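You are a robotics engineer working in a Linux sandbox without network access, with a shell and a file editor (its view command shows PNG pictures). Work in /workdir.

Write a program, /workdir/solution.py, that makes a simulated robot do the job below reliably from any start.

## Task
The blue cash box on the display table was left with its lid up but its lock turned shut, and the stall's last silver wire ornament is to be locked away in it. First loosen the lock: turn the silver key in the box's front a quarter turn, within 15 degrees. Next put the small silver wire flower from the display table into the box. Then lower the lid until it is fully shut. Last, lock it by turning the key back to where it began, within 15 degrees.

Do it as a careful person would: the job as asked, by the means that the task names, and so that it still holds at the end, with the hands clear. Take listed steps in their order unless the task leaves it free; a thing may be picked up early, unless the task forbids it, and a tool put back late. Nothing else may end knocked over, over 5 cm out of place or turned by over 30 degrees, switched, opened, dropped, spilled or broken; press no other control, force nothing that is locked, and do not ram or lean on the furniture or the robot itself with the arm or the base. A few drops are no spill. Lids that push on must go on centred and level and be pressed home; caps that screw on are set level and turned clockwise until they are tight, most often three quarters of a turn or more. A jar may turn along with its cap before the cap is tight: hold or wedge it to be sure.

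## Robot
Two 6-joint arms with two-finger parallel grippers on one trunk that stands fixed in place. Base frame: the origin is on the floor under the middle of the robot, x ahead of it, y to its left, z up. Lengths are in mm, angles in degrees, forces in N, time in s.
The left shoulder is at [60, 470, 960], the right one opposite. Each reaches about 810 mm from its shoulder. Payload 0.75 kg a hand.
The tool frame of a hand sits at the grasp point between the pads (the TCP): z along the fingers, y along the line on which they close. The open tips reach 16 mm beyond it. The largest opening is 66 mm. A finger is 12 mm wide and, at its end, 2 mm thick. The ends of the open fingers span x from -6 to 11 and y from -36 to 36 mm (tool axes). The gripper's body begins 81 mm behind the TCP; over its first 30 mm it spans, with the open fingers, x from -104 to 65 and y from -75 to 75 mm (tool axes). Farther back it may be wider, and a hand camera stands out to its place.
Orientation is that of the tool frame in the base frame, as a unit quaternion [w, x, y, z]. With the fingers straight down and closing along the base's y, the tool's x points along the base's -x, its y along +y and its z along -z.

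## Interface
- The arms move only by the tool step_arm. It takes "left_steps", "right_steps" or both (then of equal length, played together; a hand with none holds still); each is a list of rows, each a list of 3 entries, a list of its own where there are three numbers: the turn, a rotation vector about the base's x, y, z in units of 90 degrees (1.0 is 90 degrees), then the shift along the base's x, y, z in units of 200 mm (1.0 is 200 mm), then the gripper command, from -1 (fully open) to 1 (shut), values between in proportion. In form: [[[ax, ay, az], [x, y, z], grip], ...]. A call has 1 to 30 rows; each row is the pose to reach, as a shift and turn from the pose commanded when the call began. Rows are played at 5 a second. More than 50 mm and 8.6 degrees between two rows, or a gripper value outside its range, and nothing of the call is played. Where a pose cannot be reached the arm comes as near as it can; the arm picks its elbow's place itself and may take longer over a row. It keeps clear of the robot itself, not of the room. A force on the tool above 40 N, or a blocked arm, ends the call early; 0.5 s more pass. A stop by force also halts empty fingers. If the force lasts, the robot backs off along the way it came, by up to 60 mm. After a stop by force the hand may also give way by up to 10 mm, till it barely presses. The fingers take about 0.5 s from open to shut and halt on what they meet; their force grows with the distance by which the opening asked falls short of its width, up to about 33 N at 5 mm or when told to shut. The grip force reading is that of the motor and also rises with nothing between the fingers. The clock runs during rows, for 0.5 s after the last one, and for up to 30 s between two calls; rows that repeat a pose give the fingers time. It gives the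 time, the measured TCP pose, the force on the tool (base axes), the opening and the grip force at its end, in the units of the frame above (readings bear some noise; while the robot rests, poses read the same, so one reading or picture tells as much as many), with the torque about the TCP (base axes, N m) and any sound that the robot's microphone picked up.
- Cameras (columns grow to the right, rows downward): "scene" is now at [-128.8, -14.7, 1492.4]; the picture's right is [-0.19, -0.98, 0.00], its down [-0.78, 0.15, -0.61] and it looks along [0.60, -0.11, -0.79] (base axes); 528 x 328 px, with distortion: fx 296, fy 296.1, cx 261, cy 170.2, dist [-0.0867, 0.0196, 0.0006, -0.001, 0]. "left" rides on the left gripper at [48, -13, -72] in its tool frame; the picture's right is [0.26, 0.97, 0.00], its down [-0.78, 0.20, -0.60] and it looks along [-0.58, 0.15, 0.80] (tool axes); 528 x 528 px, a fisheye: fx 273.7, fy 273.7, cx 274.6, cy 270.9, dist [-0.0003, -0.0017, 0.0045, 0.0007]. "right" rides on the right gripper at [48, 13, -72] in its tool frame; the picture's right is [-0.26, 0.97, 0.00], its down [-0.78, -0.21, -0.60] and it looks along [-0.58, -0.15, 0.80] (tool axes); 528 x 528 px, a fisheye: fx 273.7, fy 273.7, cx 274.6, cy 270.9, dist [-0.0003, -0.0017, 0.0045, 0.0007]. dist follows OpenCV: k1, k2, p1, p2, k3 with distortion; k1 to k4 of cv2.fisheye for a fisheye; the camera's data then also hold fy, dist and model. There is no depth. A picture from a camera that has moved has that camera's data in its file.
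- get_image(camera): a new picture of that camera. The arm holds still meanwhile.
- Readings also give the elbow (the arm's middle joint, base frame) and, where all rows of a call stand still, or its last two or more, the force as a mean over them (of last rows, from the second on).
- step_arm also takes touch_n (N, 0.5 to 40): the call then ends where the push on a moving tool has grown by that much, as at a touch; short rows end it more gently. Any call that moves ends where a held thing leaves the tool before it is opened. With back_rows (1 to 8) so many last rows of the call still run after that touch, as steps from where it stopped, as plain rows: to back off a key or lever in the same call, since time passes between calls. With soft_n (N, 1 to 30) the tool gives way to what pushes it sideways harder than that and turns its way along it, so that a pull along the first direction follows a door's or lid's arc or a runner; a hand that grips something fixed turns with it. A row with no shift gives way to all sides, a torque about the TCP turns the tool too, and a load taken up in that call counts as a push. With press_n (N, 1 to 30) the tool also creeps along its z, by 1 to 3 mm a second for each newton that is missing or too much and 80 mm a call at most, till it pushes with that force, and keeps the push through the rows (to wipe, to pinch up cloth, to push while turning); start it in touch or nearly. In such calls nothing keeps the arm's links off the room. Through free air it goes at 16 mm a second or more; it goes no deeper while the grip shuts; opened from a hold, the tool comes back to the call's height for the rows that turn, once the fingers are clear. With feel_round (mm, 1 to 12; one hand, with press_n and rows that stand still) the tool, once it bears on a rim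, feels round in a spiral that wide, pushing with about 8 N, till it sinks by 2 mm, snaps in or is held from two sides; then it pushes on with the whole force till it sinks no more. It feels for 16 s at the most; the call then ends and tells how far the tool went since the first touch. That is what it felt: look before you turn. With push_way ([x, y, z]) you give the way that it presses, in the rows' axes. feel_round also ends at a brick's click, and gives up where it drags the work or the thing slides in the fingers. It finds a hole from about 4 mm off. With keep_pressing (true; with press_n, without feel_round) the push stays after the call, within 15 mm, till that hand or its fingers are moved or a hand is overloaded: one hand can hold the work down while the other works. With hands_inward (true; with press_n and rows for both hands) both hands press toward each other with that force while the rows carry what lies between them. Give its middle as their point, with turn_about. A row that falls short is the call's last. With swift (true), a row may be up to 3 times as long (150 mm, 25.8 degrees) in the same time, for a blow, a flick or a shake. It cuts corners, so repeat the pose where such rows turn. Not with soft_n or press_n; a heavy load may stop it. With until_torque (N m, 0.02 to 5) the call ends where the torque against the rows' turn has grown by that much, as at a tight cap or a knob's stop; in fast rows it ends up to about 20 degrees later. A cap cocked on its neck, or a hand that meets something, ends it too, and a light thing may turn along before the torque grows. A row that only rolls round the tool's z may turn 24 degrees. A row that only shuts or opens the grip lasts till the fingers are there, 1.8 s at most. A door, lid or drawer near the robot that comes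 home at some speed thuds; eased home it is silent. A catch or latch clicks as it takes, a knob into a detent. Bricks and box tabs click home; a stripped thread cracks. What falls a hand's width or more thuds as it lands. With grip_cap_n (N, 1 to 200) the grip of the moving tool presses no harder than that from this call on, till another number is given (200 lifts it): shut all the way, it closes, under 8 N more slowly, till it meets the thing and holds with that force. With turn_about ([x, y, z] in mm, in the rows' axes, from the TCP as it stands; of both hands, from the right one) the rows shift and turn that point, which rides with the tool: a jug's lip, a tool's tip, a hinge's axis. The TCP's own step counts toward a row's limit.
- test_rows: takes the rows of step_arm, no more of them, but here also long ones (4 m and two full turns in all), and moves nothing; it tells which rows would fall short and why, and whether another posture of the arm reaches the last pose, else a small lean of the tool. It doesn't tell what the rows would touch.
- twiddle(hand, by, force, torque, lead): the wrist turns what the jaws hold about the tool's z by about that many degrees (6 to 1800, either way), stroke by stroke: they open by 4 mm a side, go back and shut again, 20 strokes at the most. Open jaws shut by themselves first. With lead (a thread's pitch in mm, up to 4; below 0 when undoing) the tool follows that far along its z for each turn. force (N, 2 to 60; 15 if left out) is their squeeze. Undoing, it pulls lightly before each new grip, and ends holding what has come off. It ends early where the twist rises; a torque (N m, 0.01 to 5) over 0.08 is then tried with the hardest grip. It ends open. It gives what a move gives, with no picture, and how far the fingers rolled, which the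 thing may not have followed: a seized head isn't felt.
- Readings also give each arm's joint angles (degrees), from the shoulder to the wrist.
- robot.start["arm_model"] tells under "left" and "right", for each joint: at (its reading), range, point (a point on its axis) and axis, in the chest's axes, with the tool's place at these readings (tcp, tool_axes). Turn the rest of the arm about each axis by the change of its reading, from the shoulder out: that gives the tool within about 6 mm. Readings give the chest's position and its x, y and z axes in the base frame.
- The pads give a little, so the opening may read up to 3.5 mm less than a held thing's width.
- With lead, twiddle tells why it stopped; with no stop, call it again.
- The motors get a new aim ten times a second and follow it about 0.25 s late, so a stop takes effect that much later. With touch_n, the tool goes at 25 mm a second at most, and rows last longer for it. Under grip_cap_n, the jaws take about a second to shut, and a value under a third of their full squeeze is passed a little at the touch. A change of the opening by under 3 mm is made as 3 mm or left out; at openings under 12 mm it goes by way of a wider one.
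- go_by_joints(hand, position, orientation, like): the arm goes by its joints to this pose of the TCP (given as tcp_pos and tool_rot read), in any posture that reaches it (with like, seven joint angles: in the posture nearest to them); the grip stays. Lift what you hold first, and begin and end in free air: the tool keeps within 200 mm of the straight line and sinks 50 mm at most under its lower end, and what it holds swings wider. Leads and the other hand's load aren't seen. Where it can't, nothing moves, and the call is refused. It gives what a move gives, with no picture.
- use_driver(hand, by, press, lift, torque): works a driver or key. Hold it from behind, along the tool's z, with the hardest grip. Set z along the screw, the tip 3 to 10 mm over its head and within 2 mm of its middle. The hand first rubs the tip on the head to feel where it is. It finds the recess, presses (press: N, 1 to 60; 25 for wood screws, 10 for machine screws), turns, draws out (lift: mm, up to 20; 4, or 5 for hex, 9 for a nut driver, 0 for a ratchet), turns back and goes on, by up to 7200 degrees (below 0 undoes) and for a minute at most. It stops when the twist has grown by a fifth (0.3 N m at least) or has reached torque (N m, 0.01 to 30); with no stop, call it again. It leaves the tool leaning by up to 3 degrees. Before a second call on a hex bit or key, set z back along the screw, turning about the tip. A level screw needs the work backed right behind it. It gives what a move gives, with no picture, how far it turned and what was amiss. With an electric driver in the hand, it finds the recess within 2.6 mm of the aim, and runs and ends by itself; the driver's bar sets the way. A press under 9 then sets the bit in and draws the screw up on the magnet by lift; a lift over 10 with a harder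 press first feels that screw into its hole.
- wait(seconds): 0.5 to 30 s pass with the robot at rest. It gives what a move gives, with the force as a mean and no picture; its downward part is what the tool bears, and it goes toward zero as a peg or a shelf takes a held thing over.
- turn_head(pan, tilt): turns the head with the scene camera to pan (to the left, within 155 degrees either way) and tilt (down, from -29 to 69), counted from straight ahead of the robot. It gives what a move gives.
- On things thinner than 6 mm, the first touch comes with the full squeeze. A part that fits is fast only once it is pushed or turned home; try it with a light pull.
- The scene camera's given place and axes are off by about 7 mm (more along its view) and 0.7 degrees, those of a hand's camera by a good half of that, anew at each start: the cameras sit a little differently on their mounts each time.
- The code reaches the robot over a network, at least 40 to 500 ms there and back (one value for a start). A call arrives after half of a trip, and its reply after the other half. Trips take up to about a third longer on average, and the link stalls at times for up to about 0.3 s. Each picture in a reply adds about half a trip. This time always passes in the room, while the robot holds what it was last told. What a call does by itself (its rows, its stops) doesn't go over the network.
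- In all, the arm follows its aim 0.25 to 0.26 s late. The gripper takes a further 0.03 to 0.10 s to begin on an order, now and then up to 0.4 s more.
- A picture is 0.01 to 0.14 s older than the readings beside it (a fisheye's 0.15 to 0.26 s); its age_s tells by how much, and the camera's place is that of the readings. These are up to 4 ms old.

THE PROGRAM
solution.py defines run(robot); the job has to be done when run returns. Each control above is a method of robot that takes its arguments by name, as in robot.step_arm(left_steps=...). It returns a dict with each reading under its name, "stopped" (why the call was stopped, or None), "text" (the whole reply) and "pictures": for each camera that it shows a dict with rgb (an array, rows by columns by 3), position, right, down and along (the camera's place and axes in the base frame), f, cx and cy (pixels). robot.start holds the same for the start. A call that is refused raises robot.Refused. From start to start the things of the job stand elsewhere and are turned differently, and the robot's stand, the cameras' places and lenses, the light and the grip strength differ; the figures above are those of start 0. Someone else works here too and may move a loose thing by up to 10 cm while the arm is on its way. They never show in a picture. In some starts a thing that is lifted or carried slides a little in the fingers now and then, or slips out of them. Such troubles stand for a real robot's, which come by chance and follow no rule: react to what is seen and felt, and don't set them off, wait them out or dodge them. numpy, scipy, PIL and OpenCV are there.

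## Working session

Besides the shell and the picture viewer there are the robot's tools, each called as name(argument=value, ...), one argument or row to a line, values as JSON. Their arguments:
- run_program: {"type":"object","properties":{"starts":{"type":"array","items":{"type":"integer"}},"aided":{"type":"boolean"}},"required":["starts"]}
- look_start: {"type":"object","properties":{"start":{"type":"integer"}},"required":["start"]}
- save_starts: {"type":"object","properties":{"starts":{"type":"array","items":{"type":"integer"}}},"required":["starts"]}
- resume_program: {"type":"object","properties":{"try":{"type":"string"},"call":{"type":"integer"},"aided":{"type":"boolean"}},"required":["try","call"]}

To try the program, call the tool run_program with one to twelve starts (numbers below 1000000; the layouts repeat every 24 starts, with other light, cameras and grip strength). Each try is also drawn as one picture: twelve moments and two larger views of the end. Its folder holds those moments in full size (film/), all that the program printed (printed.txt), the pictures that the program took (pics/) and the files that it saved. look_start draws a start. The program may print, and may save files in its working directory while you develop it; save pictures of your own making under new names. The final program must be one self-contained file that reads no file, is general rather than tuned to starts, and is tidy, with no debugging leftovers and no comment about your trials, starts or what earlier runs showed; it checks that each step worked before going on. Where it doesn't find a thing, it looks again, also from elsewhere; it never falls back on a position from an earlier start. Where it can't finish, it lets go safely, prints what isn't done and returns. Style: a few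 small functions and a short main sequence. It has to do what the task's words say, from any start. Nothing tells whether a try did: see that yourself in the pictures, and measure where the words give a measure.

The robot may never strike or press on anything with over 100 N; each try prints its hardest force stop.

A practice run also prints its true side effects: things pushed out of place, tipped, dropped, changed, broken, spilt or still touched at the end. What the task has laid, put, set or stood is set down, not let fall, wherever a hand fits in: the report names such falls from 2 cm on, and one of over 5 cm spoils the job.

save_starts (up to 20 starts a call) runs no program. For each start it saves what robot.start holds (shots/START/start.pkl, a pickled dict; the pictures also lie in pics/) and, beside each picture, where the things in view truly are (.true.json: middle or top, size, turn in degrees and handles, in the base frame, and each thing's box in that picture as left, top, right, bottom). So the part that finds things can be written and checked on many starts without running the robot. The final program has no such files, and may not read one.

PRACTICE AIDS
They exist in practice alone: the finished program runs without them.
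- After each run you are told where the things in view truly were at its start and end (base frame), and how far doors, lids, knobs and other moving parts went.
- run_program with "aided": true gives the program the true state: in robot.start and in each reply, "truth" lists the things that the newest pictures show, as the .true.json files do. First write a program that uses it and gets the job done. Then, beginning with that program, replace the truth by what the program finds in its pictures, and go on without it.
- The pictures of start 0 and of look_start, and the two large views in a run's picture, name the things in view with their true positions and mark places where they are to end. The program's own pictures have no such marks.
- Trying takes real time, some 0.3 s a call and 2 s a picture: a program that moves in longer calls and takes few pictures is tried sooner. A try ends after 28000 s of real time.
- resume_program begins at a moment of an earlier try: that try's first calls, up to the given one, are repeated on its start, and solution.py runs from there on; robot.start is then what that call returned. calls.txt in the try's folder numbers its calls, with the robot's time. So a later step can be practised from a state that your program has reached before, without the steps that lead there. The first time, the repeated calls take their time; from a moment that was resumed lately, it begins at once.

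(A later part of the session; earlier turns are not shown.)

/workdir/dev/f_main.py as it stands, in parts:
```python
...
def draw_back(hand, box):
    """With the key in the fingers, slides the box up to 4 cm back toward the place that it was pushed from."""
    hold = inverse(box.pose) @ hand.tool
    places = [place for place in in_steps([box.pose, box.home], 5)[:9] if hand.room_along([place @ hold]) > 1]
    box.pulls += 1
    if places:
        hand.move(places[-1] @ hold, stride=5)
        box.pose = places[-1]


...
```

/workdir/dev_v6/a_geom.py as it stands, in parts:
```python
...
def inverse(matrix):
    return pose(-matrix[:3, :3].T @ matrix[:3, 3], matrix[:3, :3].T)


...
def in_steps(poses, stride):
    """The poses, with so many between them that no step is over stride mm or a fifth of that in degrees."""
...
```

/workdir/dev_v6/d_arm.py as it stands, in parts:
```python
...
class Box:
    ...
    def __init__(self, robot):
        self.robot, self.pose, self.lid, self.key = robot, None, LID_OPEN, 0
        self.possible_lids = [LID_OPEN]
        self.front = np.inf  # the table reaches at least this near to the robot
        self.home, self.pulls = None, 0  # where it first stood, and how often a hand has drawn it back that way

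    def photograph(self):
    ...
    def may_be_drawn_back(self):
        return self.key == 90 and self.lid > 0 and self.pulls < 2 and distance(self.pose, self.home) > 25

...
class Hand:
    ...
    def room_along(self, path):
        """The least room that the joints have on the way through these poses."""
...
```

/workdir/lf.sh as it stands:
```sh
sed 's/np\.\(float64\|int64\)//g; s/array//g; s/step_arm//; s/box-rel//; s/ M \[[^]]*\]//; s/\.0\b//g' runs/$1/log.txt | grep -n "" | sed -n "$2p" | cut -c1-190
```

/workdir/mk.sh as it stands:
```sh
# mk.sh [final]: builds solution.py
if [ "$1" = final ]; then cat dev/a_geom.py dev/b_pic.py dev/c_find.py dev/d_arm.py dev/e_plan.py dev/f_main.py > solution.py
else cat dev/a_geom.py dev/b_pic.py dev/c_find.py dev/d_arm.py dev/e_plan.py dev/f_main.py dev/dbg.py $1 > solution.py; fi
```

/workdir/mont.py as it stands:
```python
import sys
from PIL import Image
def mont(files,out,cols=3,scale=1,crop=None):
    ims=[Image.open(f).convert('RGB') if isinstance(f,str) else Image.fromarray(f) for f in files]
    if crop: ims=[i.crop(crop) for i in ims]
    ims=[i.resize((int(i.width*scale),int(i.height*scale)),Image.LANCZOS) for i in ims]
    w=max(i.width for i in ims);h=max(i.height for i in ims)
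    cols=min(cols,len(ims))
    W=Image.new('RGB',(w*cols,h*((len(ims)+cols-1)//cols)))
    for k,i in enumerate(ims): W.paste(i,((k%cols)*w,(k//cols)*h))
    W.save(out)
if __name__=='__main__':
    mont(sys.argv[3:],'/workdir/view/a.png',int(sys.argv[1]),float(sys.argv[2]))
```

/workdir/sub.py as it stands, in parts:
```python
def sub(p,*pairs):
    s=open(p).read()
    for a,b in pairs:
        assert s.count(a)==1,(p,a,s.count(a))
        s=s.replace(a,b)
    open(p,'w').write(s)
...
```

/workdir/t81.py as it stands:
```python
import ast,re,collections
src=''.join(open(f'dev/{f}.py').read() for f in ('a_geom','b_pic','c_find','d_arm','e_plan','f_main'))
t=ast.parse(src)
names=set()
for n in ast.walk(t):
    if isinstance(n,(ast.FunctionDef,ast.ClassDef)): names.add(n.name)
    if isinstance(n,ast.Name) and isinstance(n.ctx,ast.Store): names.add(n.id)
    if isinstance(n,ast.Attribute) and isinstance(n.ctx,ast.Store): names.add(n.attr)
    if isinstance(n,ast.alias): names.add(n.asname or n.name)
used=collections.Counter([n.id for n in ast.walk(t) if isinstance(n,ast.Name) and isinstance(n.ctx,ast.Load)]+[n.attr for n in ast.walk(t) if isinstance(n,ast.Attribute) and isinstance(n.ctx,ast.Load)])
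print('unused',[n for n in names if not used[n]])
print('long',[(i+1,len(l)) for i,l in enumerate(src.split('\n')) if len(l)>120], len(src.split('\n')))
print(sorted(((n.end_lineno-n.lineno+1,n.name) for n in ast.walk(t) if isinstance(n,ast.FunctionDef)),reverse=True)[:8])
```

```bash
cd /workdir && cat lg.sh; grep -n -E "MSG|locate|held thing|stopped|plan_|TRUTH|thud" runs/037_start359/log.txt | cut -c1-260 | head -90
```

```text
# lg.sh RUN: brief log;  lf.sh full
grep -v "step_arm\|go_by\|  fit\|seam" runs/$1/log.txt | sed 's/np\.\(float64\|int64\)//g; s/array//g; s/\.0\b//g' | cut -c1-170
1:  locate [698.3  58.7 740. ] 42.5 105.0 (1.4s)
2:  > plan_key ('right', 19, 39, array([-0.5, -0.4, -0.7])) (0.2s)
5:    TRUTH {'ox key': [0.0], 'flower': [[609.0, -102.0, 762.0], -111.0, 0], 'sh box': [[690.0, 45.0, 768.0], -48.0, 0], 'ox lid': [105.0], ' roses': [[588.0, -250.0, 814.0], -90.0, 0]}
11:    TRUTH {'ox key': [0.0], 'flower': [[609.0, -102.0, 762.0], -111.0, 0], 'sh box': [[690.0, 45.0, 768.0], -48.0, 0], 'ox lid': [105.0], ' roses': [[588.0, -250.0, 814.0], -90.0, 0]}
16:    TRUTH {'ox key': [0.0], 'flower': [[609.0, -102.0, 762.0], -111.0, 0], 'sh box': [[690.0, 45.0, 768.0], -48.0, 0], 'ox lid': [105.0], ' roses': [[588.0, -250.0, 814.0], -90.0, 0]}
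21:    TRUTH {'ox key': [0.0], 'flower': [[609.0, -102.0, 762.0], -111.0, 0], 'sh box': [[690.0, 45.0, 768.0], -48.0, 0], 'ox lid': [105.0], ' roses': [[588.0, -250.0, 814.0], -90.0, 0]}
33:    TRUTH {'ox key': [89.0], 'flower': [[609.0, -102.0, 762.0], -111.0, 0], 'sh box': [[692.0, 45.0, 768.0], -47.0, 0], 'ox lid': [105.0], ' roses': [[588.0, -250.0, 814.0], -90.0, 0]}
40:  locate [701.  58. 740.] 43.9 105.0 (1.2s)
43:    TRUTH {'ox key': [89.0], 'flower': [[609.0, -102.0, 762.0], -111.0, 0], 'sh box': [[692.0, 45.0, 768.0], -47.0, 0], 'ox lid': [105.0], ' roses': [[588.0, -250.0, 814.0], -90.0, 0]}
49:    TRUTH {'ox key': [89.0], 'flower': [[609.0, -102.0, 762.0], -111.0, 0], 'sh box': [[692.0, 45.0, 768.0], -47.0, 0], 'ox lid': [105.0], ' roses': [[588.0, -250.0, 814.0], -90.0, 0]}
51:  > plan_pick [28. 56. 66.] (0.3s)
55:    TRUTH {'ox key': [89.0], 'flower': [[609.0, -102.0, 762.0], -111.0, 0], 'sh box': [[692.0, 45.0, 768.0], -47.0, 0], 'ox lid': [105.0], ' roses': [[588.0, -250.0, 814.0], -90.0, 0]}
59:    TRUTH {'ox key': [89.0], 'flower': [[609.0, -102.0, 762.0], -111.0, 0], 'sh box': [[692.0, 45.0, 768.0], -47.0, 0], 'ox lid': [105.0], ' roses': [[588.0, -250.0, 814.0], -90.0, 0]}
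63:    TRUTH {'ox key': [89.0], 'flower': [[609.0, -102.0, 762.0], -111.0, 0], 'sh box': [[692.0, 45.0, 768.0], -47.0, 0], 'ox lid': [105.0], ' roses': [[588.0, -250.0, 814.0], -90.0, 0]}
67:  > plan_release (array([724.1, -31. , 786.7]), 36, 56, inf) (0.3s)
68:  > plan_aside None (4.4s)
70:    TRUTH {'ox key': [89.0], 'flower': [[608.0, -97.0, 765.0], -146.0, 1], 'sh box': [[692.0, 45.0, 768.0], -47.0, 0], 'ox lid': [105.0], ' roses': [[588.0, -250.0, 814.0], -90.0, 0]}
73:MSG Putting the flower in: the inside of the box is out of reach
77:  locate [700.6  58.1 740. ] 43.9 105.0 (1.2s)
78:  > plan_key ('right', 20, 39, array([ 0.3, -0.9, -0. ])) (0.2s)
81:    TRUTH {'ox key': [89.0], 'flower': [[608.0, -97.0, 762.0], -146.0, 0], 'sh box': [[692.0, 45.0, 768.0], -47.0, 0], 'ox lid': [105.0], ' roses': [[588.0, -250.0, 814.0], -90.0, 0]}
87:    TRUTH {'ox key': [89.0], 'flower': [[608.0, -97.0, 762.0], -146.0, 0], 'sh box': [[692.0, 45.0, 768.0], -47.0, 0], 'ox lid': [105.0], ' roses': [[588.0, -250.0, 814.0], -90.0, 0]}
92:    TRUTH {'ox key': [89.0], 'flower': [[608.0, -97.0, 762.0], -146.0, 0], 'sh box': [[692.0, 45.0, 768.0], -47.0, 0], 'ox lid': [105.0], ' roses': [[588.0, -250.0, 814.0], -90.0, 0]}
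97:    TRUTH {'ox key': [89.0], 'flower': [[608.0, -97.0, 762.0], -146.0, 0], 'sh box': [[692.0, 45.0, 768.0], -47.0, 0], 'ox lid': [105.0], ' roses': [[588.0, -250.0, 814.0], -90.0, 0]}
112:    TRUTH {'ox key': [90.0], 'flower': [[608.0, -97.0, 762.0], -146.0, 0], 'sh box': [[676.0, 66.0, 768.0], -56.0, 0], 'ox lid': [105.0], ' roses': [[635.0, 409.0, 813.0], -90.0, 0]}
119:  locate [682.1  78.6 740. ] 34.8 105.0 (1.2s)
122:    TRUTH {'ox key': [90.0], 'flower': [[608.0, -97.0, 762.0], -146.0, 0], 'sh box': [[676.0, 66.0, 768.0], -56.0, 0], 'ox lid': [105.0], ' roses': [[588.0, -250.0, 814.0], -90.0, 0]}
128:    TRUTH {'ox key': [90.0], 'flower': [[608.0, -97.0, 762.0], -146.0, 0], 'sh box': [[676.0, 66.0, 768.0], -56.0, 0], 'ox lid': [105.0], ' roses': [[588.0, -250.0, 814.0], -90.0, 0]}
130:  > plan_pick [22. 48. 66.] (0.4s)
134:    TRUTH {'ox key': [90.0], 'flower': [[608.0, -97.0, 762.0], -146.0, 0], 'sh box': [[676.0, 66.0, 768.0], -56.0, 0], 'ox lid': [105.0], ' roses': [[588.0, -250.0, 814.0], -90.0, 0]}
138:    TRUTH {'ox key': [90.0], 'flower': [[608.0, -97.0, 762.0], -146.0, 0], 'sh box': [[676.0, 66.0, 768.0], -56.0, 0], 'ox lid': [105.0], ' roses': [[588.0, -250.0, 814.0], -90.0, 0]}
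143:    TRUTH {'ox key': [90.0], 'flower': [[608.0, -97.0, 762.0], -146.0, 0], 'sh box': [[676.0, 66.0, 768.0], -56.0, 0], 'ox lid': [105.0], ' roses': [[588.0, -250.0, 814.0], -90.0, 0]}
147:  > plan_release (array([667.5, -13.1, 800. ]), 35, 32, np.float64(17.5)) (2.9s)
148:  > plan_aside None (3.8s)
150:    TRUTH {'ox key': [90.0], 'flower': [[610.0, -98.0, 762.0], -152.0, 1], 'sh box': [[676.0, 66.0, 768.0], -56.0, 0], 'ox lid': [105.0], ' roses': [[588.0, -250.0, 814.0], -90.0, 0]}
153:MSG Putting the flower in: the inside of the box is out of reach
157:  locate [682.3  78.6 740. ] 34.7 105.0 (1.3s)
158:  > plan_key ('right', 27, 39, array([ 0.5, -0.9, -0. ])) (0.2s)
161:    TRUTH {'ox key': [90.0], 'flower': [[611.0, -98.0, 762.0], -152.0, 0], 'sh box': [[676.0, 66.0, 768.0], -56.0, 0], 'ox lid': [105.0], ' roses': [[588.0, -250.0, 814.0], -90.0, 0]}
167:    TRUTH {'ox key': [90.0], 'flower': [[611.0, -98.0, 762.0], -152.0, 0], 'sh box': [[676.0, 66.0, 768.0], -56.0, 0], 'ox lid': [105.0], ' roses': [[635.0, 409.0, 813.0], -90.0, 0]}
172:    TRUTH {'ox key': [90.0], 'flower': [[611.0, -98.0, 762.0], -152.0, 0], 'sh box': [[676.0, 66.0, 768.0], -56.0, 0], 'ox lid': [105.0], ' roses': [[635.0, 409.0, 813.0], -90.0, 0]}
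177:    TRUTH {'ox key': [90.0], 'flower': [[611.0, -98.0, 762.0], -152.0, 0], 'sh box': [[676.0, 66.0, 768.0], -56.0, 0], 'ox lid': [105.0], ' roses': [[635.0, 409.0, 813.0], -90.0, 0]}
190:    TRUTH {'ox key': [89.5], 'flower': [[611.0, -98.0, 762.0], -152.0, 0], 'sh box': [[658.0, 79.0, 768.0], -64.0, 0], 'ox lid': [105.0], ' roses': [[635.0, 409.0, 813.0], -90.0, 0]}
197:  locate [663.7  92.2 740. ] 25.9 105.0 (1.1s)
200:    TRUTH {'ox key': [89.5], 'flower': [[611.0, -98.0, 762.0], -152.0, 0], 'sh box': [[658.0, 79.0, 768.0], -64.0, 0], 'ox lid': [105.0], ' roses': [[588.0, -250.0, 814.0], -90.0, 0]}
206:    TRUTH {'ox key': [89.5], 'flower': [[611.0, -98.0, 762.0], -152.0, 0], 'sh box': [[658.0, 79.0, 768.0], -64.0, 0], 'ox lid': [105.0], ' roses': [[588.0, -250.0, 814.0], -90.0, 0]}
208:  > plan_pick [22. 48. 66.] (0.4s)
212:    TRUTH {'ox key': [89.5], 'flower': [[611.0, -98.0, 762.0], -152.0, 0], 'sh box': [[658.0, 79.0, 768.0], -64.0, 0], 'ox lid': [105.0], ' roses': [[588.0, -250.0, 814.0], -90.0, 0]}
216:    TRUTH {'ox key': [89.5], 'flower': [[611.0, -98.0, 762.0], -152.0, 0], 'sh box': [[658.0, 79.0, 768.0], -64.0, 0], 'ox lid': [105.0], ' roses': [[588.0, -250.0, 814.0], -90.0, 0]}
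221:    TRUTH {'ox key': [89.5], 'flower': [[611.0, -98.0, 762.0], -152.0, 0], 'sh box': [[658.0, 79.0, 768.0], -64.0, 0], 'ox lid': [105.0], ' roses': [[588.0, -250.0, 814.0], -90.0, 0]}
225:  > plan_release (array([651.1, -14.7, 794.8]), 33, 38, np.float64(13.0)) (2.0s)
226:  > plan_aside None (3.1s)
230:    TRUTH {'flower': [[632.0, -32.0, 848.0], -140.0, 11], 'sh box': [[658.0, 79.0, 768.0], -64.0, 0], 'ox lid': [105.0], ' roses': [[588.0, -250.0, 814.0], -90.0, 0]}
235:    TRUTH {'ox key': [89.5], 'flower': [[658.0, -23.0, 832.0], -140.0, 11], 'sh box': [[658.0, 79.0, 768.0], -64.0, 0], 'ox lid': [105.0], ' roses': [[588.0, -250.0, 814.0], -90.0, 0]}
240:    TRUTH {'ox key': [89.5], 'flower': [[654.0, -23.0, 784.0], -141.0, 12], 'sh box': [[658.0, 79.0, 768.0], -64.0, 0], 'ox lid': [105.0], ' roses': [[588.0, -250.0, 814.0], -90.0, 0]}
245:    TRUTH {'ox key': [89.5], 'flower': [[664.0, -18.0, 764.0], -137.0, 0], 'sh box': [[658.0, 79.0, 768.0], -64.0, 0], 'ox lid': [105.0], ' roses': [[588.0, -250.0, 814.0], -90.0, 0]}
251:  locate [663.5  92.2 740. ] 26.0 105.0 (1.3s)
252:  > plan_lid ((14, 108, -40, 40), -18) (0.3s)
256:    TRUTH {'ox key': [89.5], 'flower': [[664.0, -18.0, 764.0], -137.0, 0], 'sh box': [[658.0, 79.0, 768.0], -64.0, 0], 'ox lid': [105.0], ' roses': [[588.0, -250.0, 814.0], -90.0, 0]}
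264:    TRUTH {'ox key': [89.5], 'flower': [[664.0, -18.0, 764.0], -137.0, 0], 'sh box': [[658.0, 79.0, 768.0], -64.0, 0], 'ox lid': [105.0], ' roses': [[635.0, 409.0, 813.0], -90.0, 0]}
269:    TRUTH {'ox key': [89.5], 'flower': [[664.0, -18.0, 764.0], -137.0, 0], 'sh box': [[658.0, 79.0, 768.0], -64.0, 0], 'ox lid': [105.0], ' roses': [[635.0, 409.0, 813.0], -90.0, 0]}
275:    TRUTH {'ox key': [89.5], 'flower': [[664.0, -18.0, 764.0], -137.0, 0], 'sh box': [[658.0, 79.0, 768.0], -64.0, 0], 'ox lid': [105.0], ' roses': [[635.0, 409.0, 813.0], -90.0, 0]}
279:    TRUTH {'ox key': [89.7], 'flower': [[664.0, -19.0, 764.0], -137.0, 0], 'sh box': [[658.0, 79.0, 768.0], -64.0, 0], 'ox lid': [6.0], ' roses': [[635.0, 409.0, 813.0], -90.0, 0]}
291:  locate [662.3  91.7 740. ] 26.4 0 (4.3s)
292:  locate [661.8  91.5 740. ] 26.5 0 (1.1s)
293:  > plan_key ('left', 2, 39, array([-0.,  1.,  0.])) (0.2s)
296:    TRUTH {'ox key': [89.8], 'flower': [[665.0, -19.0, 764.0], -136.0, 0], 'sh box': [[658.0, 79.0, 768.0], -64.0, 0], 'ox lid': [-0.0], ' roses': [[635.0, 409.0, 813.0], -90.0, 0]}
306:    TRUTH {'ox key': [89.8], 'flower': [[665.0, -19.0, 764.0], -136.0, 0], 'sh box': [[658.0, 79.0, 768.0], -64.0, 0], 'ox lid': [-0.0], ' roses': [[635.0, 409.0, 813.0], -90.0, 0]}
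313:    TRUTH {'ox key': [89.8], 'flower': [[665.0, -19.0, 764.0], -136.0, 0], 'sh box': [[658.0, 79.0, 768.0], -64.0, 0], 'ox lid': [-0.0], ' roses': [[635.0, 409.0, 813.0], -90.0, 0]}
320:    TRUTH {'ox key': [89.8], 'flower': [[665.0, -19.0, 764.0], -136.0, 0], 'sh box': [[658.0, 79.0, 768.0], -64.0, 0], 'ox lid': [-0.0], ' roses': [[635.0, 409.0, 813.0], -90.0, 0]}
334:    TRUTH {'ox key': [0.0], 'flower': [[668.0, -20.0, 764.0], -136.0, 0], 'sh box': [[660.0, 78.0, 768.0], -63.0, 0], 'ox lid': [-0.0], ' roses': [[635.0, 409.0, 813.0], -90.0, 0]}
```

```bash
cd /workdir && python - <<'E'
from sub import sub
sub('dev/f_main.py',
('''    """With the key in the fingers, slides the box up to 4 cm back toward the place that it was pushed from."""
    hold = inverse(box.pose) @ hand.tool
    places = [place for place in in_steps([box.pose, box.home], 5)[:9] if hand.room_along([place @ hold]) > 1]
    box.pulls += 1
''','''    """With the key in the fingers, slides the box toward the place that it was pushed from, by under 5 cm in all."""
    hold = inverse(box.pose) @ hand.tool
    box.drawn_from.append(box.pose)
    places = [place for place in in_steps([box.pose, box.home], 5)
              if np.linalg.norm((place - box.drawn_from[0])[:3, 3]) < 44 and hand.room_along([place @ hold]) > 1]
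'''))
sub('dev/d_arm.py',
("        self.home, self.pulls = None, 0  # where it first stood, and how often a hand has drawn it back that way\n",
 "        self.home, self.drawn_from = None, []  # where it first stood, and from where a hand has drawn it back\n"),
("self.lid > 0 and self.pulls < 2 and","self.lid > 0 and len(self.drawn_from) < 2 and"))
E
sh mk.sh dev/hk7.py && python -c "import solution"
```

```text
(no output)
```

resume_program(
  try="034_start359",
  call=15,
  aided=true,
)

```text
start 359: the program ran to its end; ended at 271 s after 158 calls; force stops 0; side effects: none; picture: runs/038_start359/film.png
truly, at the start (base frame, mm): cash box key middle [566.0, 51.0, 774.0], turned to 0.0 degrees (shut 0.0, open 90.0); wire flower middle [609.0, -102.0, 762.0], turned -111.0 degrees; cash box middle [641.0, 97.0, 768.0], turned -57.0 degrees; cash box lid middle [749.0, 168.0, 874.0], turned to 105.0 degrees (shut 0.0, open 105.0)
truly, at the end (base frame, mm): cash box key middle [600.0, 23.0, 774.0], turned to 0.8 degrees (shut 0.0, open 90.0); cash box middle [676.0, 69.0, 768.0], turned -57.0 degrees; cash box lid middle [673.0, 67.0, 816.0], turned to -0.0 degrees (shut 0.0, open 105.0); potted pink roses middle [588.0, -250.0, 814.0], turned -90.0 degrees; black loop flower middle [613.0, -513.0, 836.0], turned -89.0 degrees; contact card bundle middle [611.0, -389.0, 773.0], turned -104.0 degrees; picture sign middle [664.0, -402.0, 826.0], turned -104.0 degrees
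truly, parts that move: cash box key turns from 0 (shut) to 90 (open) degrees: 0 at the start, 0 to 90 on the way, 0.8 at the end; cash box lid turns from 0 (shut) to 105 (open) degrees: 105 at the start, -0 to 105 on the way, -0 at the end; card spinner carousel turns from 0 (shut) to 360 (open) degrees: 0 at the start, 0 to 0 on the way, 0 at the end
Putting the flower in: the inside of the box is out of reach
```

```bash
cd /workdir && sh mk.sh final && python -c "import solution" && python t81.py; wc -l solution.py; grep -n -E "open\(|pickle|truth|DBG" solution.py; cp solution.py solution_v6.py
```

```text
unused ['__init__', '_', 'run']
long [] 1310
[(24, 'find_mount'), (23, 'turn_key'), (23, '__init__'), (22, 'plan_release'), (21, 'stow_flower'), (21, 'plan_aside'), (20, 'lower_lid'), (19, 'survey')]
1309 solution.py
```

run_program(
  starts=[1020,1021,1022,1023,1024,1025,1026,1027,1028,1029,1030,1031],
)

```text
start 1020: the program ran to its end; ended at 185 s after 106 calls; force stops 0; side effects: none; picture: runs/039_start1020/film.png
truly, at the start (base frame, mm): cash box key middle [518.0, 63.0, 774.0], turned to 0.0 degrees (shut 0.0, open 90.0); wire flower middle [527.0, -147.0, 762.0], turned 132.0 degrees; cash box middle [593.0, 110.0, 768.0], turned -56.0 degrees; cash box lid middle [700.0, 182.0, 874.0], turned to 105.0 degrees (shut 0.0, open 105.0); potted pink roses middle [538.0, -250.0, 814.0], turned -90.0 degrees
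truly, at the end (base frame, mm): cash box key middle [517.0, 58.0, 774.0], turned to 0.0 degrees (shut 0.0, open 90.0); cash box middle [591.0, 107.0, 768.0], turned -55.0 degrees; cash box lid middle [588.0, 105.0, 816.0], turned to -0.0 degrees (shut 0.0, open 105.0); potted pink roses middle [538.0, -250.0, 814.0], turned -90.0 degrees; black loop flower middle [563.0, -513.0, 836.0], turned -89.0 degrees; contact card bundle middle [561.0, -389.0, 773.0], turned -104.0 degrees; picture sign middle [614.0, -402.0, 826.0], turned -104.0 degrees; potted scarlet roses middle [585.0, 409.0, 813.0], turned -90.0 degrees; business card stand middle [561.0, -389.0, 760.0], turned -104.0 degrees
truly, parts that move: cash box key turns from 0 (shut) to 90 (open) degrees: 0 at the start, 0 to 89.8 on the way, 0 at the end; cash box lid turns from 0 (shut) to 105 (open) degrees: 105 at the start, -0 to 105 on the way, -0 at the end; card spinner carousel turns from 0 (shut) to 360 (open) degrees: 0 at the start, 0 to 0 on the way, 0 at the end

start 1021: the program ran to its end; ended at 162 s after 110 calls; force stops 0; side effects: none; picture: runs/039_start1021/film.png
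truly, at the start (base frame, mm): cash box key middle [502.0, 117.0, 774.0], turned to 0.0 degrees (shut 0.0, open 90.0); wire flower middle [557.0, -111.0, 762.0], turned 89.0 degrees; cash box middle [586.0, 145.0, 768.0], turned -70.0 degrees; cash box lid middle [707.0, 189.0, 874.0], turned to 105.0 degrees (shut 0.0, open 105.0); potted pink roses middle [538.0, -200.0, 814.0], turned -90.0 degrees; potted scarlet roses middle [585.0, 459.0, 813.0], turned -90.0 degrees; green flower card middle [775.0, 339.0, 1019.0], turned -90.0 degrees
truly, at the end (base frame, mm): cash box key middle [502.0, 116.0, 774.0], turned to 0.0 degrees (shut 0.0, open 90.0); cash box middle [586.0, 145.0, 768.0], turned -70.0 degrees; cash box lid middle [583.0, 144.0, 816.0], turned to -0.0 degrees (shut 0.0, open 105.0); black loop flower middle [563.0, -463.0, 836.0], turned -89.0 degrees; potted pink roses middle [538.0, -200.0, 814.0], turned -90.0 degrees; contact card bundle middle [561.0, -339.0, 773.0], turned -104.0 degrees; picture sign middle [614.0, -352.0, 826.0], turned -104.0 degrees; business card stand middle [561.0, -339.0, 760.0], turned -104.0 degrees; potted scarlet roses middle [585.0, 459.0, 813.0], turned -90.0 degrees
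truly, parts that move: cash box key turns from 0 (shut) to 90 (open) degrees: 0 at the start, 0 to 90 on the way, 0 at the end; cash box lid turns from 0 (shut) to 105 (open) degrees: 105 at the start, -0 to 105 on the way, -0 at the end; card spinner carousel turns from 0 (shut) to 360 (open) degrees: 0 at the start, 0 to 0 on the way, 0 at the end

start 1022: the program ran to its end; ended at 153 s after 106 calls; force stops 0; side effects: none; picture: runs/039_start1022/film.png
truly, at the start (base frame, mm): cash box key middle [502.0, 67.0, 774.0], turned to 0.0 degrees (shut 0.0, open 90.0); wire flower middle [564.0, -121.0, 762.0], turned 132.0 degrees; cash box middle [586.0, 95.0, 768.0], turned -70.0 degrees; cash box lid middle [707.0, 139.0, 874.0], turned to 105.0 degrees (shut 0.0, open 105.0); potted pink roses middle [538.0, -250.0, 814.0], turned -90.0 degrees
truly, at the end (base frame, mm): cash box key middle [502.0, 63.0, 774.0], turned to 0.0 degrees (shut 0.0, open 90.0); cash box middle [586.0, 94.0, 768.0], turned -69.0 degrees; cash box lid middle [582.0, 92.0, 816.0], turned to -0.0 degrees (shut 0.0, open 105.0); potted pink roses middle [538.0, -250.0, 814.0], turned -90.0 degrees; black loop flower middle [563.0, -513.0, 836.0], turned -89.0 degrees; contact card bundle middle [561.0, -389.0, 773.0], turned -104.0 degrees; picture sign middle [614.0, -402.0, 826.0], turned -104.0 degrees; potted scarlet roses middle [585.0, 409.0, 813.0], turned -90.0 degrees; business card stand middle [561.0, -389.0, 760.0], turned -104.0 degrees
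truly, parts that move: cash box key turns from 0 (shut) to 90 (open) degrees: 0 at the start, 0 to 89.7 on the way, 0 at the end; cash box lid turns from 0 (shut) to 105 (open) degrees: 105 at the start, -0 to 105 on the way, -0 at the end; card spinner carousel turns from 0 (shut) to 360 (open) degrees: 0 at the start, 0 to 0 on the way, 0 at the end

start 1023: the program ran to its end; ended at 161 s after 113 calls; force stops 0; side effects: none; picture: runs/039_start1023/film.png
truly, at the start (base frame, mm): cash box key middle [502.0, 67.0, 774.0], turned to 0.0 degrees (shut 0.0, open 90.0); wire flower middle [542.0, -121.0, 762.0], turned 11.0 degrees; cash box middle [586.0, 95.0, 768.0], turned -70.0 degrees; cash box lid middle [707.0, 139.0, 874.0], turned to 105.0 degrees (shut 0.0, open 105.0)
truly, at the end (base frame, mm): cash box key middle [502.0, 65.0, 774.0], turned to 0.0 degrees (shut 0.0, open 90.0); cash box middle [586.0, 94.0, 768.0], turned -69.0 degrees; cash box lid middle [582.0, 93.0, 816.0], turned to -0.0 degrees (shut 0.0, open 105.0); potted pink roses middle [538.0, -250.0, 814.0], turned -90.0 degrees; black loop flower middle [563.0, -513.0, 836.0], turned -89.0 degrees; contact card bundle middle [561.0, -389.0, 773.0], turned -104.0 degrees; potted scarlet roses middle [585.0, 409.0, 813.0], turned -90.0 degrees; picture sign middle [614.0, -402.0, 826.0], turned -104.0 degrees; business card stand middle [561.0, -389.0, 760.0], turned -104.0 degrees
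truly, parts that move: cash box key turns from 0 (shut) to 90 (open) degrees: 0 at the start, 0 to 89.7 on the way, 0 at the end; cash box lid turns from 0 (shut) to 105 (open) degrees: 105 at the start, -0 to 105 on the way, -0 at the end; card spinner carousel turns from 0 (shut) to 360 (open) degrees: 0 at the start, 0 to 0 on the way, 0 at the end

start 1024: the program ran to its end; ended at 191 s after 108 calls; force stops 0; side effects: none; picture: runs/039_start1024/film.png
truly, at the start (base frame, mm): cash box key middle [481.0, 130.0, 774.0], turned to 0.0 degrees (shut 0.0, open 90.0); wire flower middle [530.0, -74.0, 762.0], turned -66.0 degrees; cash box middle [568.0, 147.0, 768.0], turned -78.0 degrees; cash box lid middle [694.0, 174.0, 874.0], turned to 105.0 degrees (shut 0.0, open 105.0); potted pink roses middle [538.0, -250.0, 814.0], turned -90.0 degrees
truly, at the end (base frame, mm): cash box key middle [483.0, 128.0, 774.0], turned to 0.0 degrees (shut 0.0, open 90.0); cash box middle [570.0, 146.0, 768.0], turned -77.0 degrees; cash box lid middle [566.0, 146.0, 816.0], turned to -0.0 degrees (shut 0.0, open 105.0); potted pink roses middle [538.0, -250.0, 814.0], turned -90.0 degrees; black loop flower middle [563.0, -513.0, 836.0], turned -89.0 degrees; contact card bundle middle [561.0, -389.0, 773.0], turned -104.0 degrees; picture sign middle [614.0, -402.0, 826.0], turned -104.0 degrees; business card stand middle [561.0, -389.0, 760.0], turned -104.0 degrees; potted scarlet roses middle [585.0, 409.0, 813.0], turned -90.0 degrees
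truly, parts that move: cash box key turns from 0 (shut) to 90 (open) degrees: 0 at the start, 0 to 90 on the way, 0 at the end; cash box lid turns from 0 (shut) to 105 (open) degrees: 105 at the start, -0 to 105 on the way, -0 at the end; card spinner carousel turns from 0 (shut) to 360 (open) degrees: 0 at the start, 0 to 0 on the way, 0 at the end

start 1025: the program ran to its end; ended at 203 s after 114 calls; force stops 0; side effects: none; picture: runs/039_start1025/film.png
truly, at the start (base frame, mm): cash box key middle [502.0, 67.0, 774.0], turned to 0.0 degrees (shut 0.0, open 90.0); wire flower middle [528.0, -153.0, 762.0], turned 118.0 degrees; cash box middle [586.0, 95.0, 768.0], turned -70.0 degrees; cash box lid middle [707.0, 139.0, 874.0], turned to 105.0 degrees (shut 0.0, open 105.0); potted pink roses middle [538.0, -250.0, 814.0], turned -90.0 degrees
truly, at the end (base frame, mm): cash box key middle [500.0, 58.0, 774.0], turned to 0.0 degrees (shut 0.0, open 90.0); cash box middle [583.0, 90.0, 768.0], turned -67.0 degrees; cash box lid middle [579.0, 88.0, 816.0], turned to -0.0 degrees (shut 0.0, open 105.0); potted pink roses middle [538.0, -250.0, 814.0], turned -90.0 degrees; black loop flower middle [563.0, -513.0, 836.0], turned -89.0 degrees; contact card bundle middle [561.0, -389.0, 773.0], turned -104.0 degrees; picture sign middle [614.0, -402.0, 826.0], turned -104.0 degrees; potted scarlet roses middle [585.0, 409.0, 813.0], turned -90.0 degrees; business card stand middle [561.0, -389.0, 760.0], turned -104.0 degrees
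truly, parts that move: cash box key turns from 0 (shut) to 90 (open) degrees: 0 at the start, 0 to 89.9 on the way, 0 at the end; cash box lid turns from 0 (shut) to 105 (open) degrees: 105 at the start, -0 to 105 on the way, -0 at the end; card spinner carousel turns from 0 (shut) to 360 (open) degrees: 0 at the start, 0 to 0 on the way, 0 at the end

start 1026: the program ran to its end; ended at 175 s after 107 calls; force stops 0; side effects: none; picture: runs/039_start1026/film.png
truly, at the start (base frame, mm): cash box key middle [502.0, 67.0, 774.0], turned to 0.0 degrees (shut 0.0, open 90.0); wire flower middle [597.0, -115.0, 762.0], turned 16.0 degrees; cash box middle [586.0, 95.0, 768.0], turned -70.0 degrees; cash box lid middle [707.0, 139.0, 874.0], turned to 105.0 degrees (shut 0.0, open 105.0); potted pink roses middle [538.0, -250.0, 814.0], turned -90.0 degrees
truly, at the end (base frame, mm): cash box key middle [503.0, 64.0, 774.0], turned to 0.0 degrees (shut 0.0, open 90.0); cash box middle [587.0, 94.0, 768.0], turned -69.0 degrees; cash box lid middle [583.0, 92.0, 816.0], turned to -0.0 degrees (shut 0.0, open 105.0); potted pink roses middle [538.0, -250.0, 814.0], turned -90.0 degrees; black loop flower middle [563.0, -513.0, 836.0], turned -89.0 degrees; contact card bundle middle [561.0, -389.0, 773.0], turned -104.0 degrees; picture sign middle [614.0, -402.0, 826.0], turned -104.0 degrees; potted scarlet roses middle [585.0, 409.0, 813.0], turned -90.0 degrees; business card stand middle [561.0, -389.0, 760.0], turned -104.0 degrees
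truly, parts that move: cash box key turns from 0 (shut) to 90 (open) degrees: 0 at the start, 0 to 89.9 on the way, 0 at the end; cash box lid turns from 0 (shut) to 105 (open) degrees: 105 at the start, -0 to 105 on the way, -0 at the end; card spinner carousel turns from 0 (shut) to 360 (open) degrees: 0 at the start, 0 to 0 on the way, 0 at the end

start 1027: the program ran to its end; ended at 197 s after 129 calls; force stops 0; side effects: none; picture: runs/039_start1027/film.png
truly, at the start (base frame, mm): cash box key middle [500.0, 120.0, 774.0], turned to 0.0 degrees (shut 0.0, open 90.0); wire flower middle [569.0, -99.0, 762.0], turned 92.0 degrees; cash box middle [582.0, 155.0, 768.0], turned -66.0 degrees; cash box lid middle [699.0, 208.0, 874.0], turned to 105.0 degrees (shut 0.0, open 105.0); potted pink roses middle [538.0, -200.0, 814.0], turned -90.0 degrees; potted scarlet roses middle [585.0, 459.0, 813.0], turned -90.0 degrees; green flower card middle [775.0, 339.0, 1019.0], turned -90.0 degrees
truly, at the end (base frame, mm): cash box key middle [502.0, 117.0, 774.0], turned to 0.0 degrees (shut 0.0, open 90.0); cash box middle [583.0, 153.0, 768.0], turned -64.0 degrees; cash box lid middle [579.0, 152.0, 816.0], turned to -0.0 degrees (shut 0.0, open 105.0); black loop flower middle [563.0, -463.0, 836.0], turned -89.0 degrees; potted pink roses middle [538.0, -200.0, 814.0], turned -90.0 degrees; contact card bundle middle [561.0, -339.0, 773.0], turned -104.0 degrees; picture sign middle [614.0, -352.0, 826.0], turned -104.0 degrees; business card stand middle [561.0, -339.0, 760.0], turned -104.0 degrees; potted scarlet roses middle [585.0, 459.0, 813.0], turned -90.0 degrees; small clear bottle middle [584.0, -488.0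, 789.0], turned -90.0 degrees
truly, parts that move: cash box key turns from 0 (shut) to 90 (open) degrees: 0 at the start, 0 to 90 on the way, 0 at the end; cash box lid turns from 0 (shut) to 105 (open) degrees: 105 at the start, -0 to 105 on the way, -0 at the end; card spinner carousel turns from 0 (shut) to 360 (open) degrees: 0 at the start, 0 to 0 on the way, 0 at the end
Putting the flower in: the flower is not in the box yet

start 1028: the program ran to its end; ended at 229 s after 127 calls; force stops 0; side effects: none; picture: runs/039_start1028/film.png
truly, at the start (base frame, mm): cash box key middle [508.0, 86.0, 774.0], turned to 0.0 degrees (shut 0.0, open 90.0); wire flower middle [539.0, -134.0, 762.0], turned 61.0 degrees; cash box middle [586.0, 128.0, 768.0], turned -60.0 degrees; cash box lid middle [698.0, 192.0, 874.0], turned to 105.0 degrees (shut 0.0, open 105.0); potted scarlet roses middle [585.0, 409.0, 813.0], turned -90.0 degrees; green flower card middle [775.0, 289.0, 1019.0], turned -90.0 degrees; potted pink roses middle [538.0, -250.0, 814.0], turned -90.0 degrees; purple flower card middle [775.0, 289.0, 1220.0], turned -90.0 degrees; pink flower card middle [799.0, 231.0, 1107.0], turned -90.0 degrees; big colourful bouquet middle [722.0, 548.0, 1005.0], turned -90.0 degrees
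truly, at the end (base frame, mm): cash box key middle [508.0, 84.0, 774.0], turned to 0.0 degrees (shut 0.0, open 90.0); cash box middle [586.0, 127.0, 768.0], turned -60.0 degrees; cash box lid middle [582.0, 125.0, 816.0], turned to -0.0 degrees (shut 0.0, open 105.0); potted pink roses middle [538.0, -250.0, 814.0], turned -90.0 degrees; black loop flower middle [563.0, -513.0, 836.0], turned -89.0 degrees; contact card bundle middle [561.0, -389.0, 773.0], turned -104.0 degrees; picture sign middle [614.0, -402.0, 826.0], turned -104.0 degrees; potted scarlet roses middle [585.0, 409.0, 813.0], turned -90.0 degrees; business card stand middle [561.0, -389.0, 760.0], turned -104.0 degrees
truly, parts that move: cash box key turns from 0 (shut) to 90 (open) degrees: 0 at the start, 0 to 90 on the way, 0 at the end; cash box lid turns from 0 (shut) to 105 (open) degrees: 105 at the start, -0 to 105 on the way, -0 at the end; card spinner carousel turns from 0 (shut) to 360 (open) degrees: 0 at the start, 0 to 0 on the way, 0 at the end
Putting the flower in: the flower is not where it was

start 1029: the program ran to its end; ended at 152 s after 108 calls; force stops 0; side effects: none; picture: runs/039_start1029/film.png
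truly, at the start (base frame, mm): cash box key middle [487.0, 90.0, 774.0], turned to 0.0 degrees (shut 0.0, open 90.0); wire flower middle [552.0, -86.0, 762.0], turned -30.0 degrees; cash box middle [574.0, 109.0, 768.0], turned -76.0 degrees; cash box lid middle [699.0, 140.0, 874.0], turned to 105.0 degrees (shut 0.0, open 105.0); potted pink roses middle [538.0, -200.0, 814.0], turned -90.0 degrees
truly, at the end (base frame, mm): cash box key middle [487.0, 88.0, 774.0], turned to 0.0 degrees (shut 0.0, open 90.0); cash box middle [574.0, 108.0, 768.0], turned -76.0 degrees; cash box lid middle [571.0, 107.0, 816.0], turned to -0.0 degrees (shut 0.0, open 105.0); black loop flower middle [563.0, -463.0, 836.0], turned -89.0 degrees; potted pink roses middle [538.0, -200.0, 814.0], turned -90.0 degrees; contact card bundle middle [561.0, -339.0, 773.0], turned -104.0 degrees; picture sign middle [614.0, -352.0, 826.0], turned -104.0 degrees; business card stand middle [561.0, -339.0, 760.0], turned -104.0 degrees; potted scarlet roses middle [585.0, 459.0, 813.0], turned -90.0 degrees; small clear bottle middle [584.0, -488.0, 789.0], turned -90.0 degrees
truly, parts that move: cash box key turns from 0 (shut) to 90 (open) degrees: 0 at the start, 0 to 90 on the way, 0 at the end; cash box lid turns from 0 (shut) to 105 (open) degrees: 105 at the start, -0 to 105 on the way, -0 at the end; card spinner carousel turns from 0 (shut) to 360 (open) degrees: 0 at the start, 0 to 0 on the way, 0 at the end

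start 1030: the program ran to its end; ended at 211 s after 133 calls; force stops 0; side effects: none; picture: runs/039_start1030/film.png
truly, at the start (base frame, mm): cash box key middle [502.0, 117.0, 774.0], turned to 0.0 degrees (shut 0.0, open 90.0); wire flower middle [591.0, -64.0, 762.0], turned -64.0 degrees; cash box middle [586.0, 145.0, 768.0], turned -70.0 degrees; cash box lid middle [707.0, 189.0, 874.0], turned to 105.0 degrees (shut 0.0, open 105.0); potted pink roses middle [538.0, -200.0, 814.0], turned -90.0 degrees; potted scarlet roses middle [585.0, 459.0, 813.0], turned -90.0 degrees; green flower card middle [775.0, 339.0, 1019.0], turned -90.0 degrees
truly, at the end (base frame, mm): cash box key middle [503.0, 113.0, 774.0], turned to 0.0 degrees (shut 0.0, open 90.0); cash box middle [587.0, 143.0, 768.0], turned -69.0 degrees; cash box lid middle [584.0, 142.0, 816.0], turned to -0.0 degrees (shut 0.0, open 105.0); black loop flower middle [563.0, -463.0, 836.0], turned -89.0 degrees; potted pink roses middle [538.0, -200.0, 814.0], turned -90.0 degrees; contact card bundle middle [561.0, -339.0, 773.0], turned -104.0 degrees; picture sign middle [614.0, -352.0, 826.0], turned -104.0 degrees; business card stand middle [561.0, -339.0, 760.0], turned -104.0 degrees; potted scarlet roses middle [585.0, 459.0, 813.0], turned -90.0 degrees
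truly, parts that move: cash box key turns from 0 (shut) to 90 (open) degrees: 0 at the start, 0 to 90 on the way, 0 at the end; cash box lid turns from 0 (shut) to 105 (open) degrees: 105 at the start, -0 to 105 on the way, -0 at the end; card spinner carousel turns from 0 (shut) to 360 (open) degrees: 0 at the start, 0 to 0 on the way, 0 at the end
Putting the flower in: the flower is not in the box yet

start 1031: the program ran to its end; ended at 157 s after 109 calls; force stops 0; side effects: none; picture: runs/039_start1031/film.png
truly, at the start (base frame, mm): cash box key middle [566.0, 51.0, 774.0], turned to 0.0 degrees (shut 0.0, open 90.0); wire flower middle [609.0, -102.0, 762.0], turned -111.0 degrees; cash box middle [641.0, 97.0, 768.0], turned -57.0 degrees; cash box lid middle [749.0, 168.0, 874.0], turned to 105.0 degrees (shut 0.0, open 105.0)
truly, at the end (base frame, mm): wire flower middle [666.0, 10.0, 764.0], turned -137.0 degrees; cash box middle [645.0, 100.0, 768.0], turned -57.0 degrees; cash box lid middle [642.0, 98.0, 816.0], turned to -0.0 degrees (shut 0.0, open 105.0); potted pink roses middle [588.0, -250.0, 814.0], turned -90.0 degrees; black loop flower middle [613.0, -513.0, 836.0], turned -89.0 degrees; contact card bundle middle [611.0, -389.0, 773.0], turned -104.0 degrees; picture sign middle [664.0, -402.0, 826.0], turned -104.0 degrees
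truly, parts that move: cash box key turns from 0 (shut) to 90 (open) degrees: 0 at the start, 0 to 89.7 on the way, 0.8 at the end; cash box lid turns from 0 (shut) to 105 (open) degrees: 105 at the start, -0 to 105 on the way, -0 at the end; card spinner carousel turns from 0 (shut) to 360 (open) degrees: 0 at the start, 0 to 0 on the way, 0 at the end
```

```bash
cd /workdir && cat t83.py; ls runs/039_start1020 runs/039_start1020/pics runs/039_start1020/film | head -120; cat runs/039_start1020/calls.txt | head -120
```

```text
import sys,glob,numpy as np
from PIL import Image
from mont import mont
d=sys.argv[1]; ns=sys.argv[2].split(',')
fs=[np.array(Image.open(glob.glob(f'{d}/pics/{int(n):03d}_*.png')[0]).convert('RGB')) for n in ns]
mont(fs,'view/a.png',int(sys.argv[3]) if len(sys.argv)>3 else 3,float(sys.argv[4]) if len(sys.argv)>4 else 1)
runs/039_start1020:
calls.txt
film
film.png
pics
printed.txt
solution.py

runs/039_start1020/film:
00_0s.png
01_13s.png
02_27s.png
03_42s.png
04_56s.png
05_76s.png
06_87s.png
07_101s.png
08_120s.png
09_142s.png
10_157s.png
11_185s.png

runs/039_start1020/pics:
000_left.json
000_left.png
000_right.json
000_right.png
000_scene.json
000_scene.png
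005_scene.json
005_scene.png
007_left.json
007_left.png
011_left.json
011_left.png
013_left.json
013_left.png
016_left.json
016_left.png
026_left.json
026_left.png
032_scene.json
032_scene.png
033_scene.json
033_scene.png
035_right.json
035_right.png
038_right.json
038_right.png
041_right.json
041_right.png
044_right.json
044_right.png
048_right.json
048_right.png
055_right.json
055_right.png
057_right.json
057_right.png
065_right.json
065_right.png
070_scene.json
070_scene.png
074_left.json
074_left.png
079_left.json
079_left.png
082_left.json
082_left.png
102_scene.json
102_scene.png
104_scene.json
104_scene.png
106_left.json
106_left.png
109_left.json
109_left.png
113_left.json
113_left.png
115_left.json
115_left.png
126_left.json
126_left.png
1 2.3 s step_arm
2 4.4 s step_arm
3 5.9 s turn_head
4 6.2 s get_image
5 10.4 s go_by_joints
6 10.8 s get_image
7 12.6 s step_arm
8 14.1 s step_arm
9 14.5 s get_image
10 16.2 s step_arm
11 16.6 s get_image
12 18.2 s step_arm
13 18.6 s get_image
14 20.2 s step_arm
15 23.1 s step_arm
16 26.7 s step_arm
17 28.5 s step_arm
18 30.3 s step_arm
19 31.8 s step_arm
20 33.4 s step_arm
21 33.8 s get_image
22 36.1 s step_arm
23 38.2 s go_by_joints
24 39.7 s step_arm
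25 41.1 s turn_head
26 41.5 s get_image
27 43.4 s get_image
28 46.8 s go_by_joints
29 47.1 s get_image
30 51.0 s step_arm
31 51.4 s get_image
32 54.5 s step_arm
33 56.0 s step_arm
34 56.4 s get_image
35 58.1 s step_arm
36 58.5 s get_image
37 60.0 s step_arm
38 61.5 s step_arm
39 61.9 s get_image
40 63.5 s step_arm
41 68.4 s step_arm
42 72.4 s step_arm
43 75.7 s step_arm
44 76.1 s get_image
45 77.7 s step_arm
46 78.1 s get_image
47 79.5 s step_arm
48 81.8 s step_arm
49 83.7 s step_arm
50 86.0 s step_arm
51 87.5 s step_arm
52 87.9 s get_image
53 90.5 s step_arm
54 93.7 s go_by_joints
55 95.1 s turn_head
56 95.5 s get_image
57 99.7 s go_by_joints
58 101.0 s step_arm
59 101.3 s get_image
60 103.2 s step_arm
61 105.3 s step_arm
62 106.4 s step_arm
63 106.8 s get_image
64 108.2 s step_arm
65 109.5 s step_arm
66 109.9 s get_image
67 112.7 s step_arm
68 115.6 s step_arm
69 119.9 s step_arm
70 122.0 s step_arm
71 124.1 s step_arm
72 126.0 s step_arm
73 127.9 s step_arm
74 129.4 s step_arm
75 131.5 s step_arm
76 133.2 s step_arm
77 135.1 s step_arm
78 136.4 s step_arm
79 138.1 s step_arm
80 140.3 s go_by_joints
81 141.7 s turn_head
82 142.1 s get_image
83 148.7 s turn_head
84 149.1 s get_image
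85 152.8 s go_by_joints
86 153.2 s get_image
87 155.1 s step_arm
88 156.6 s step_arm
89 157.0 s get_image
90 158.4 s step_arm
91 159.7 s step_arm
92 160.1 s get_image
93 161.7 s step_arm
94 162.1 s get_image
95 163.9 s step_arm
96 166.8 s step_arm
97 169.9 s step_arm
98 171.2 s step_arm
99 173.0 s step_arm
100 174.8 s step_arm
101 176.3 s step_arm
102 177.8 s step_arm
103 178.2 s get_image
104 180.5 s step_arm
105 183.1 s go_by_joints
106 184.6 s step_arm
```

```bash
cd /workdir && cat > t95.py <<'E'
# montage of the hand's picture after letting go of the flower, for each start of a run
import sys,glob,os,numpy as np,cv2
from PIL import Image
from mont import mont
fs=[]
for d in sorted(glob.glob(f'runs/{sys.argv[1]}_start*')):
    P=sorted(glob.glob(d+'/pics/*.png'))
    sc=[i for i,p in enumerate(P) if 'scene' in p]
    # the lid step: a scene picture followed by three or more left pictures and then two scene pictures
    k=[i for i in sc if i+5<len(P) and all('left' in P[i+j] for j in(1,2,3)) and 'scene' in P[i+4] and 'scene' in P[i+5] and i>12]
    i=k[-1] if k else sc[-3]
    while 'scene' in P[i]: i-=1
    im=np.array(Image.open(P[i]).convert('RGB'))[20:420,64:464].copy()
    cv2.putText(im,d[-4:]+' '+os.path.basename(P[i])[:-4],(5,20),0,0.6,(255,255,0),2)
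    fs.append(im)
mont(fs,'view/a.png',4,1)
E
python t95.py 039
```

```text
(no output)
```

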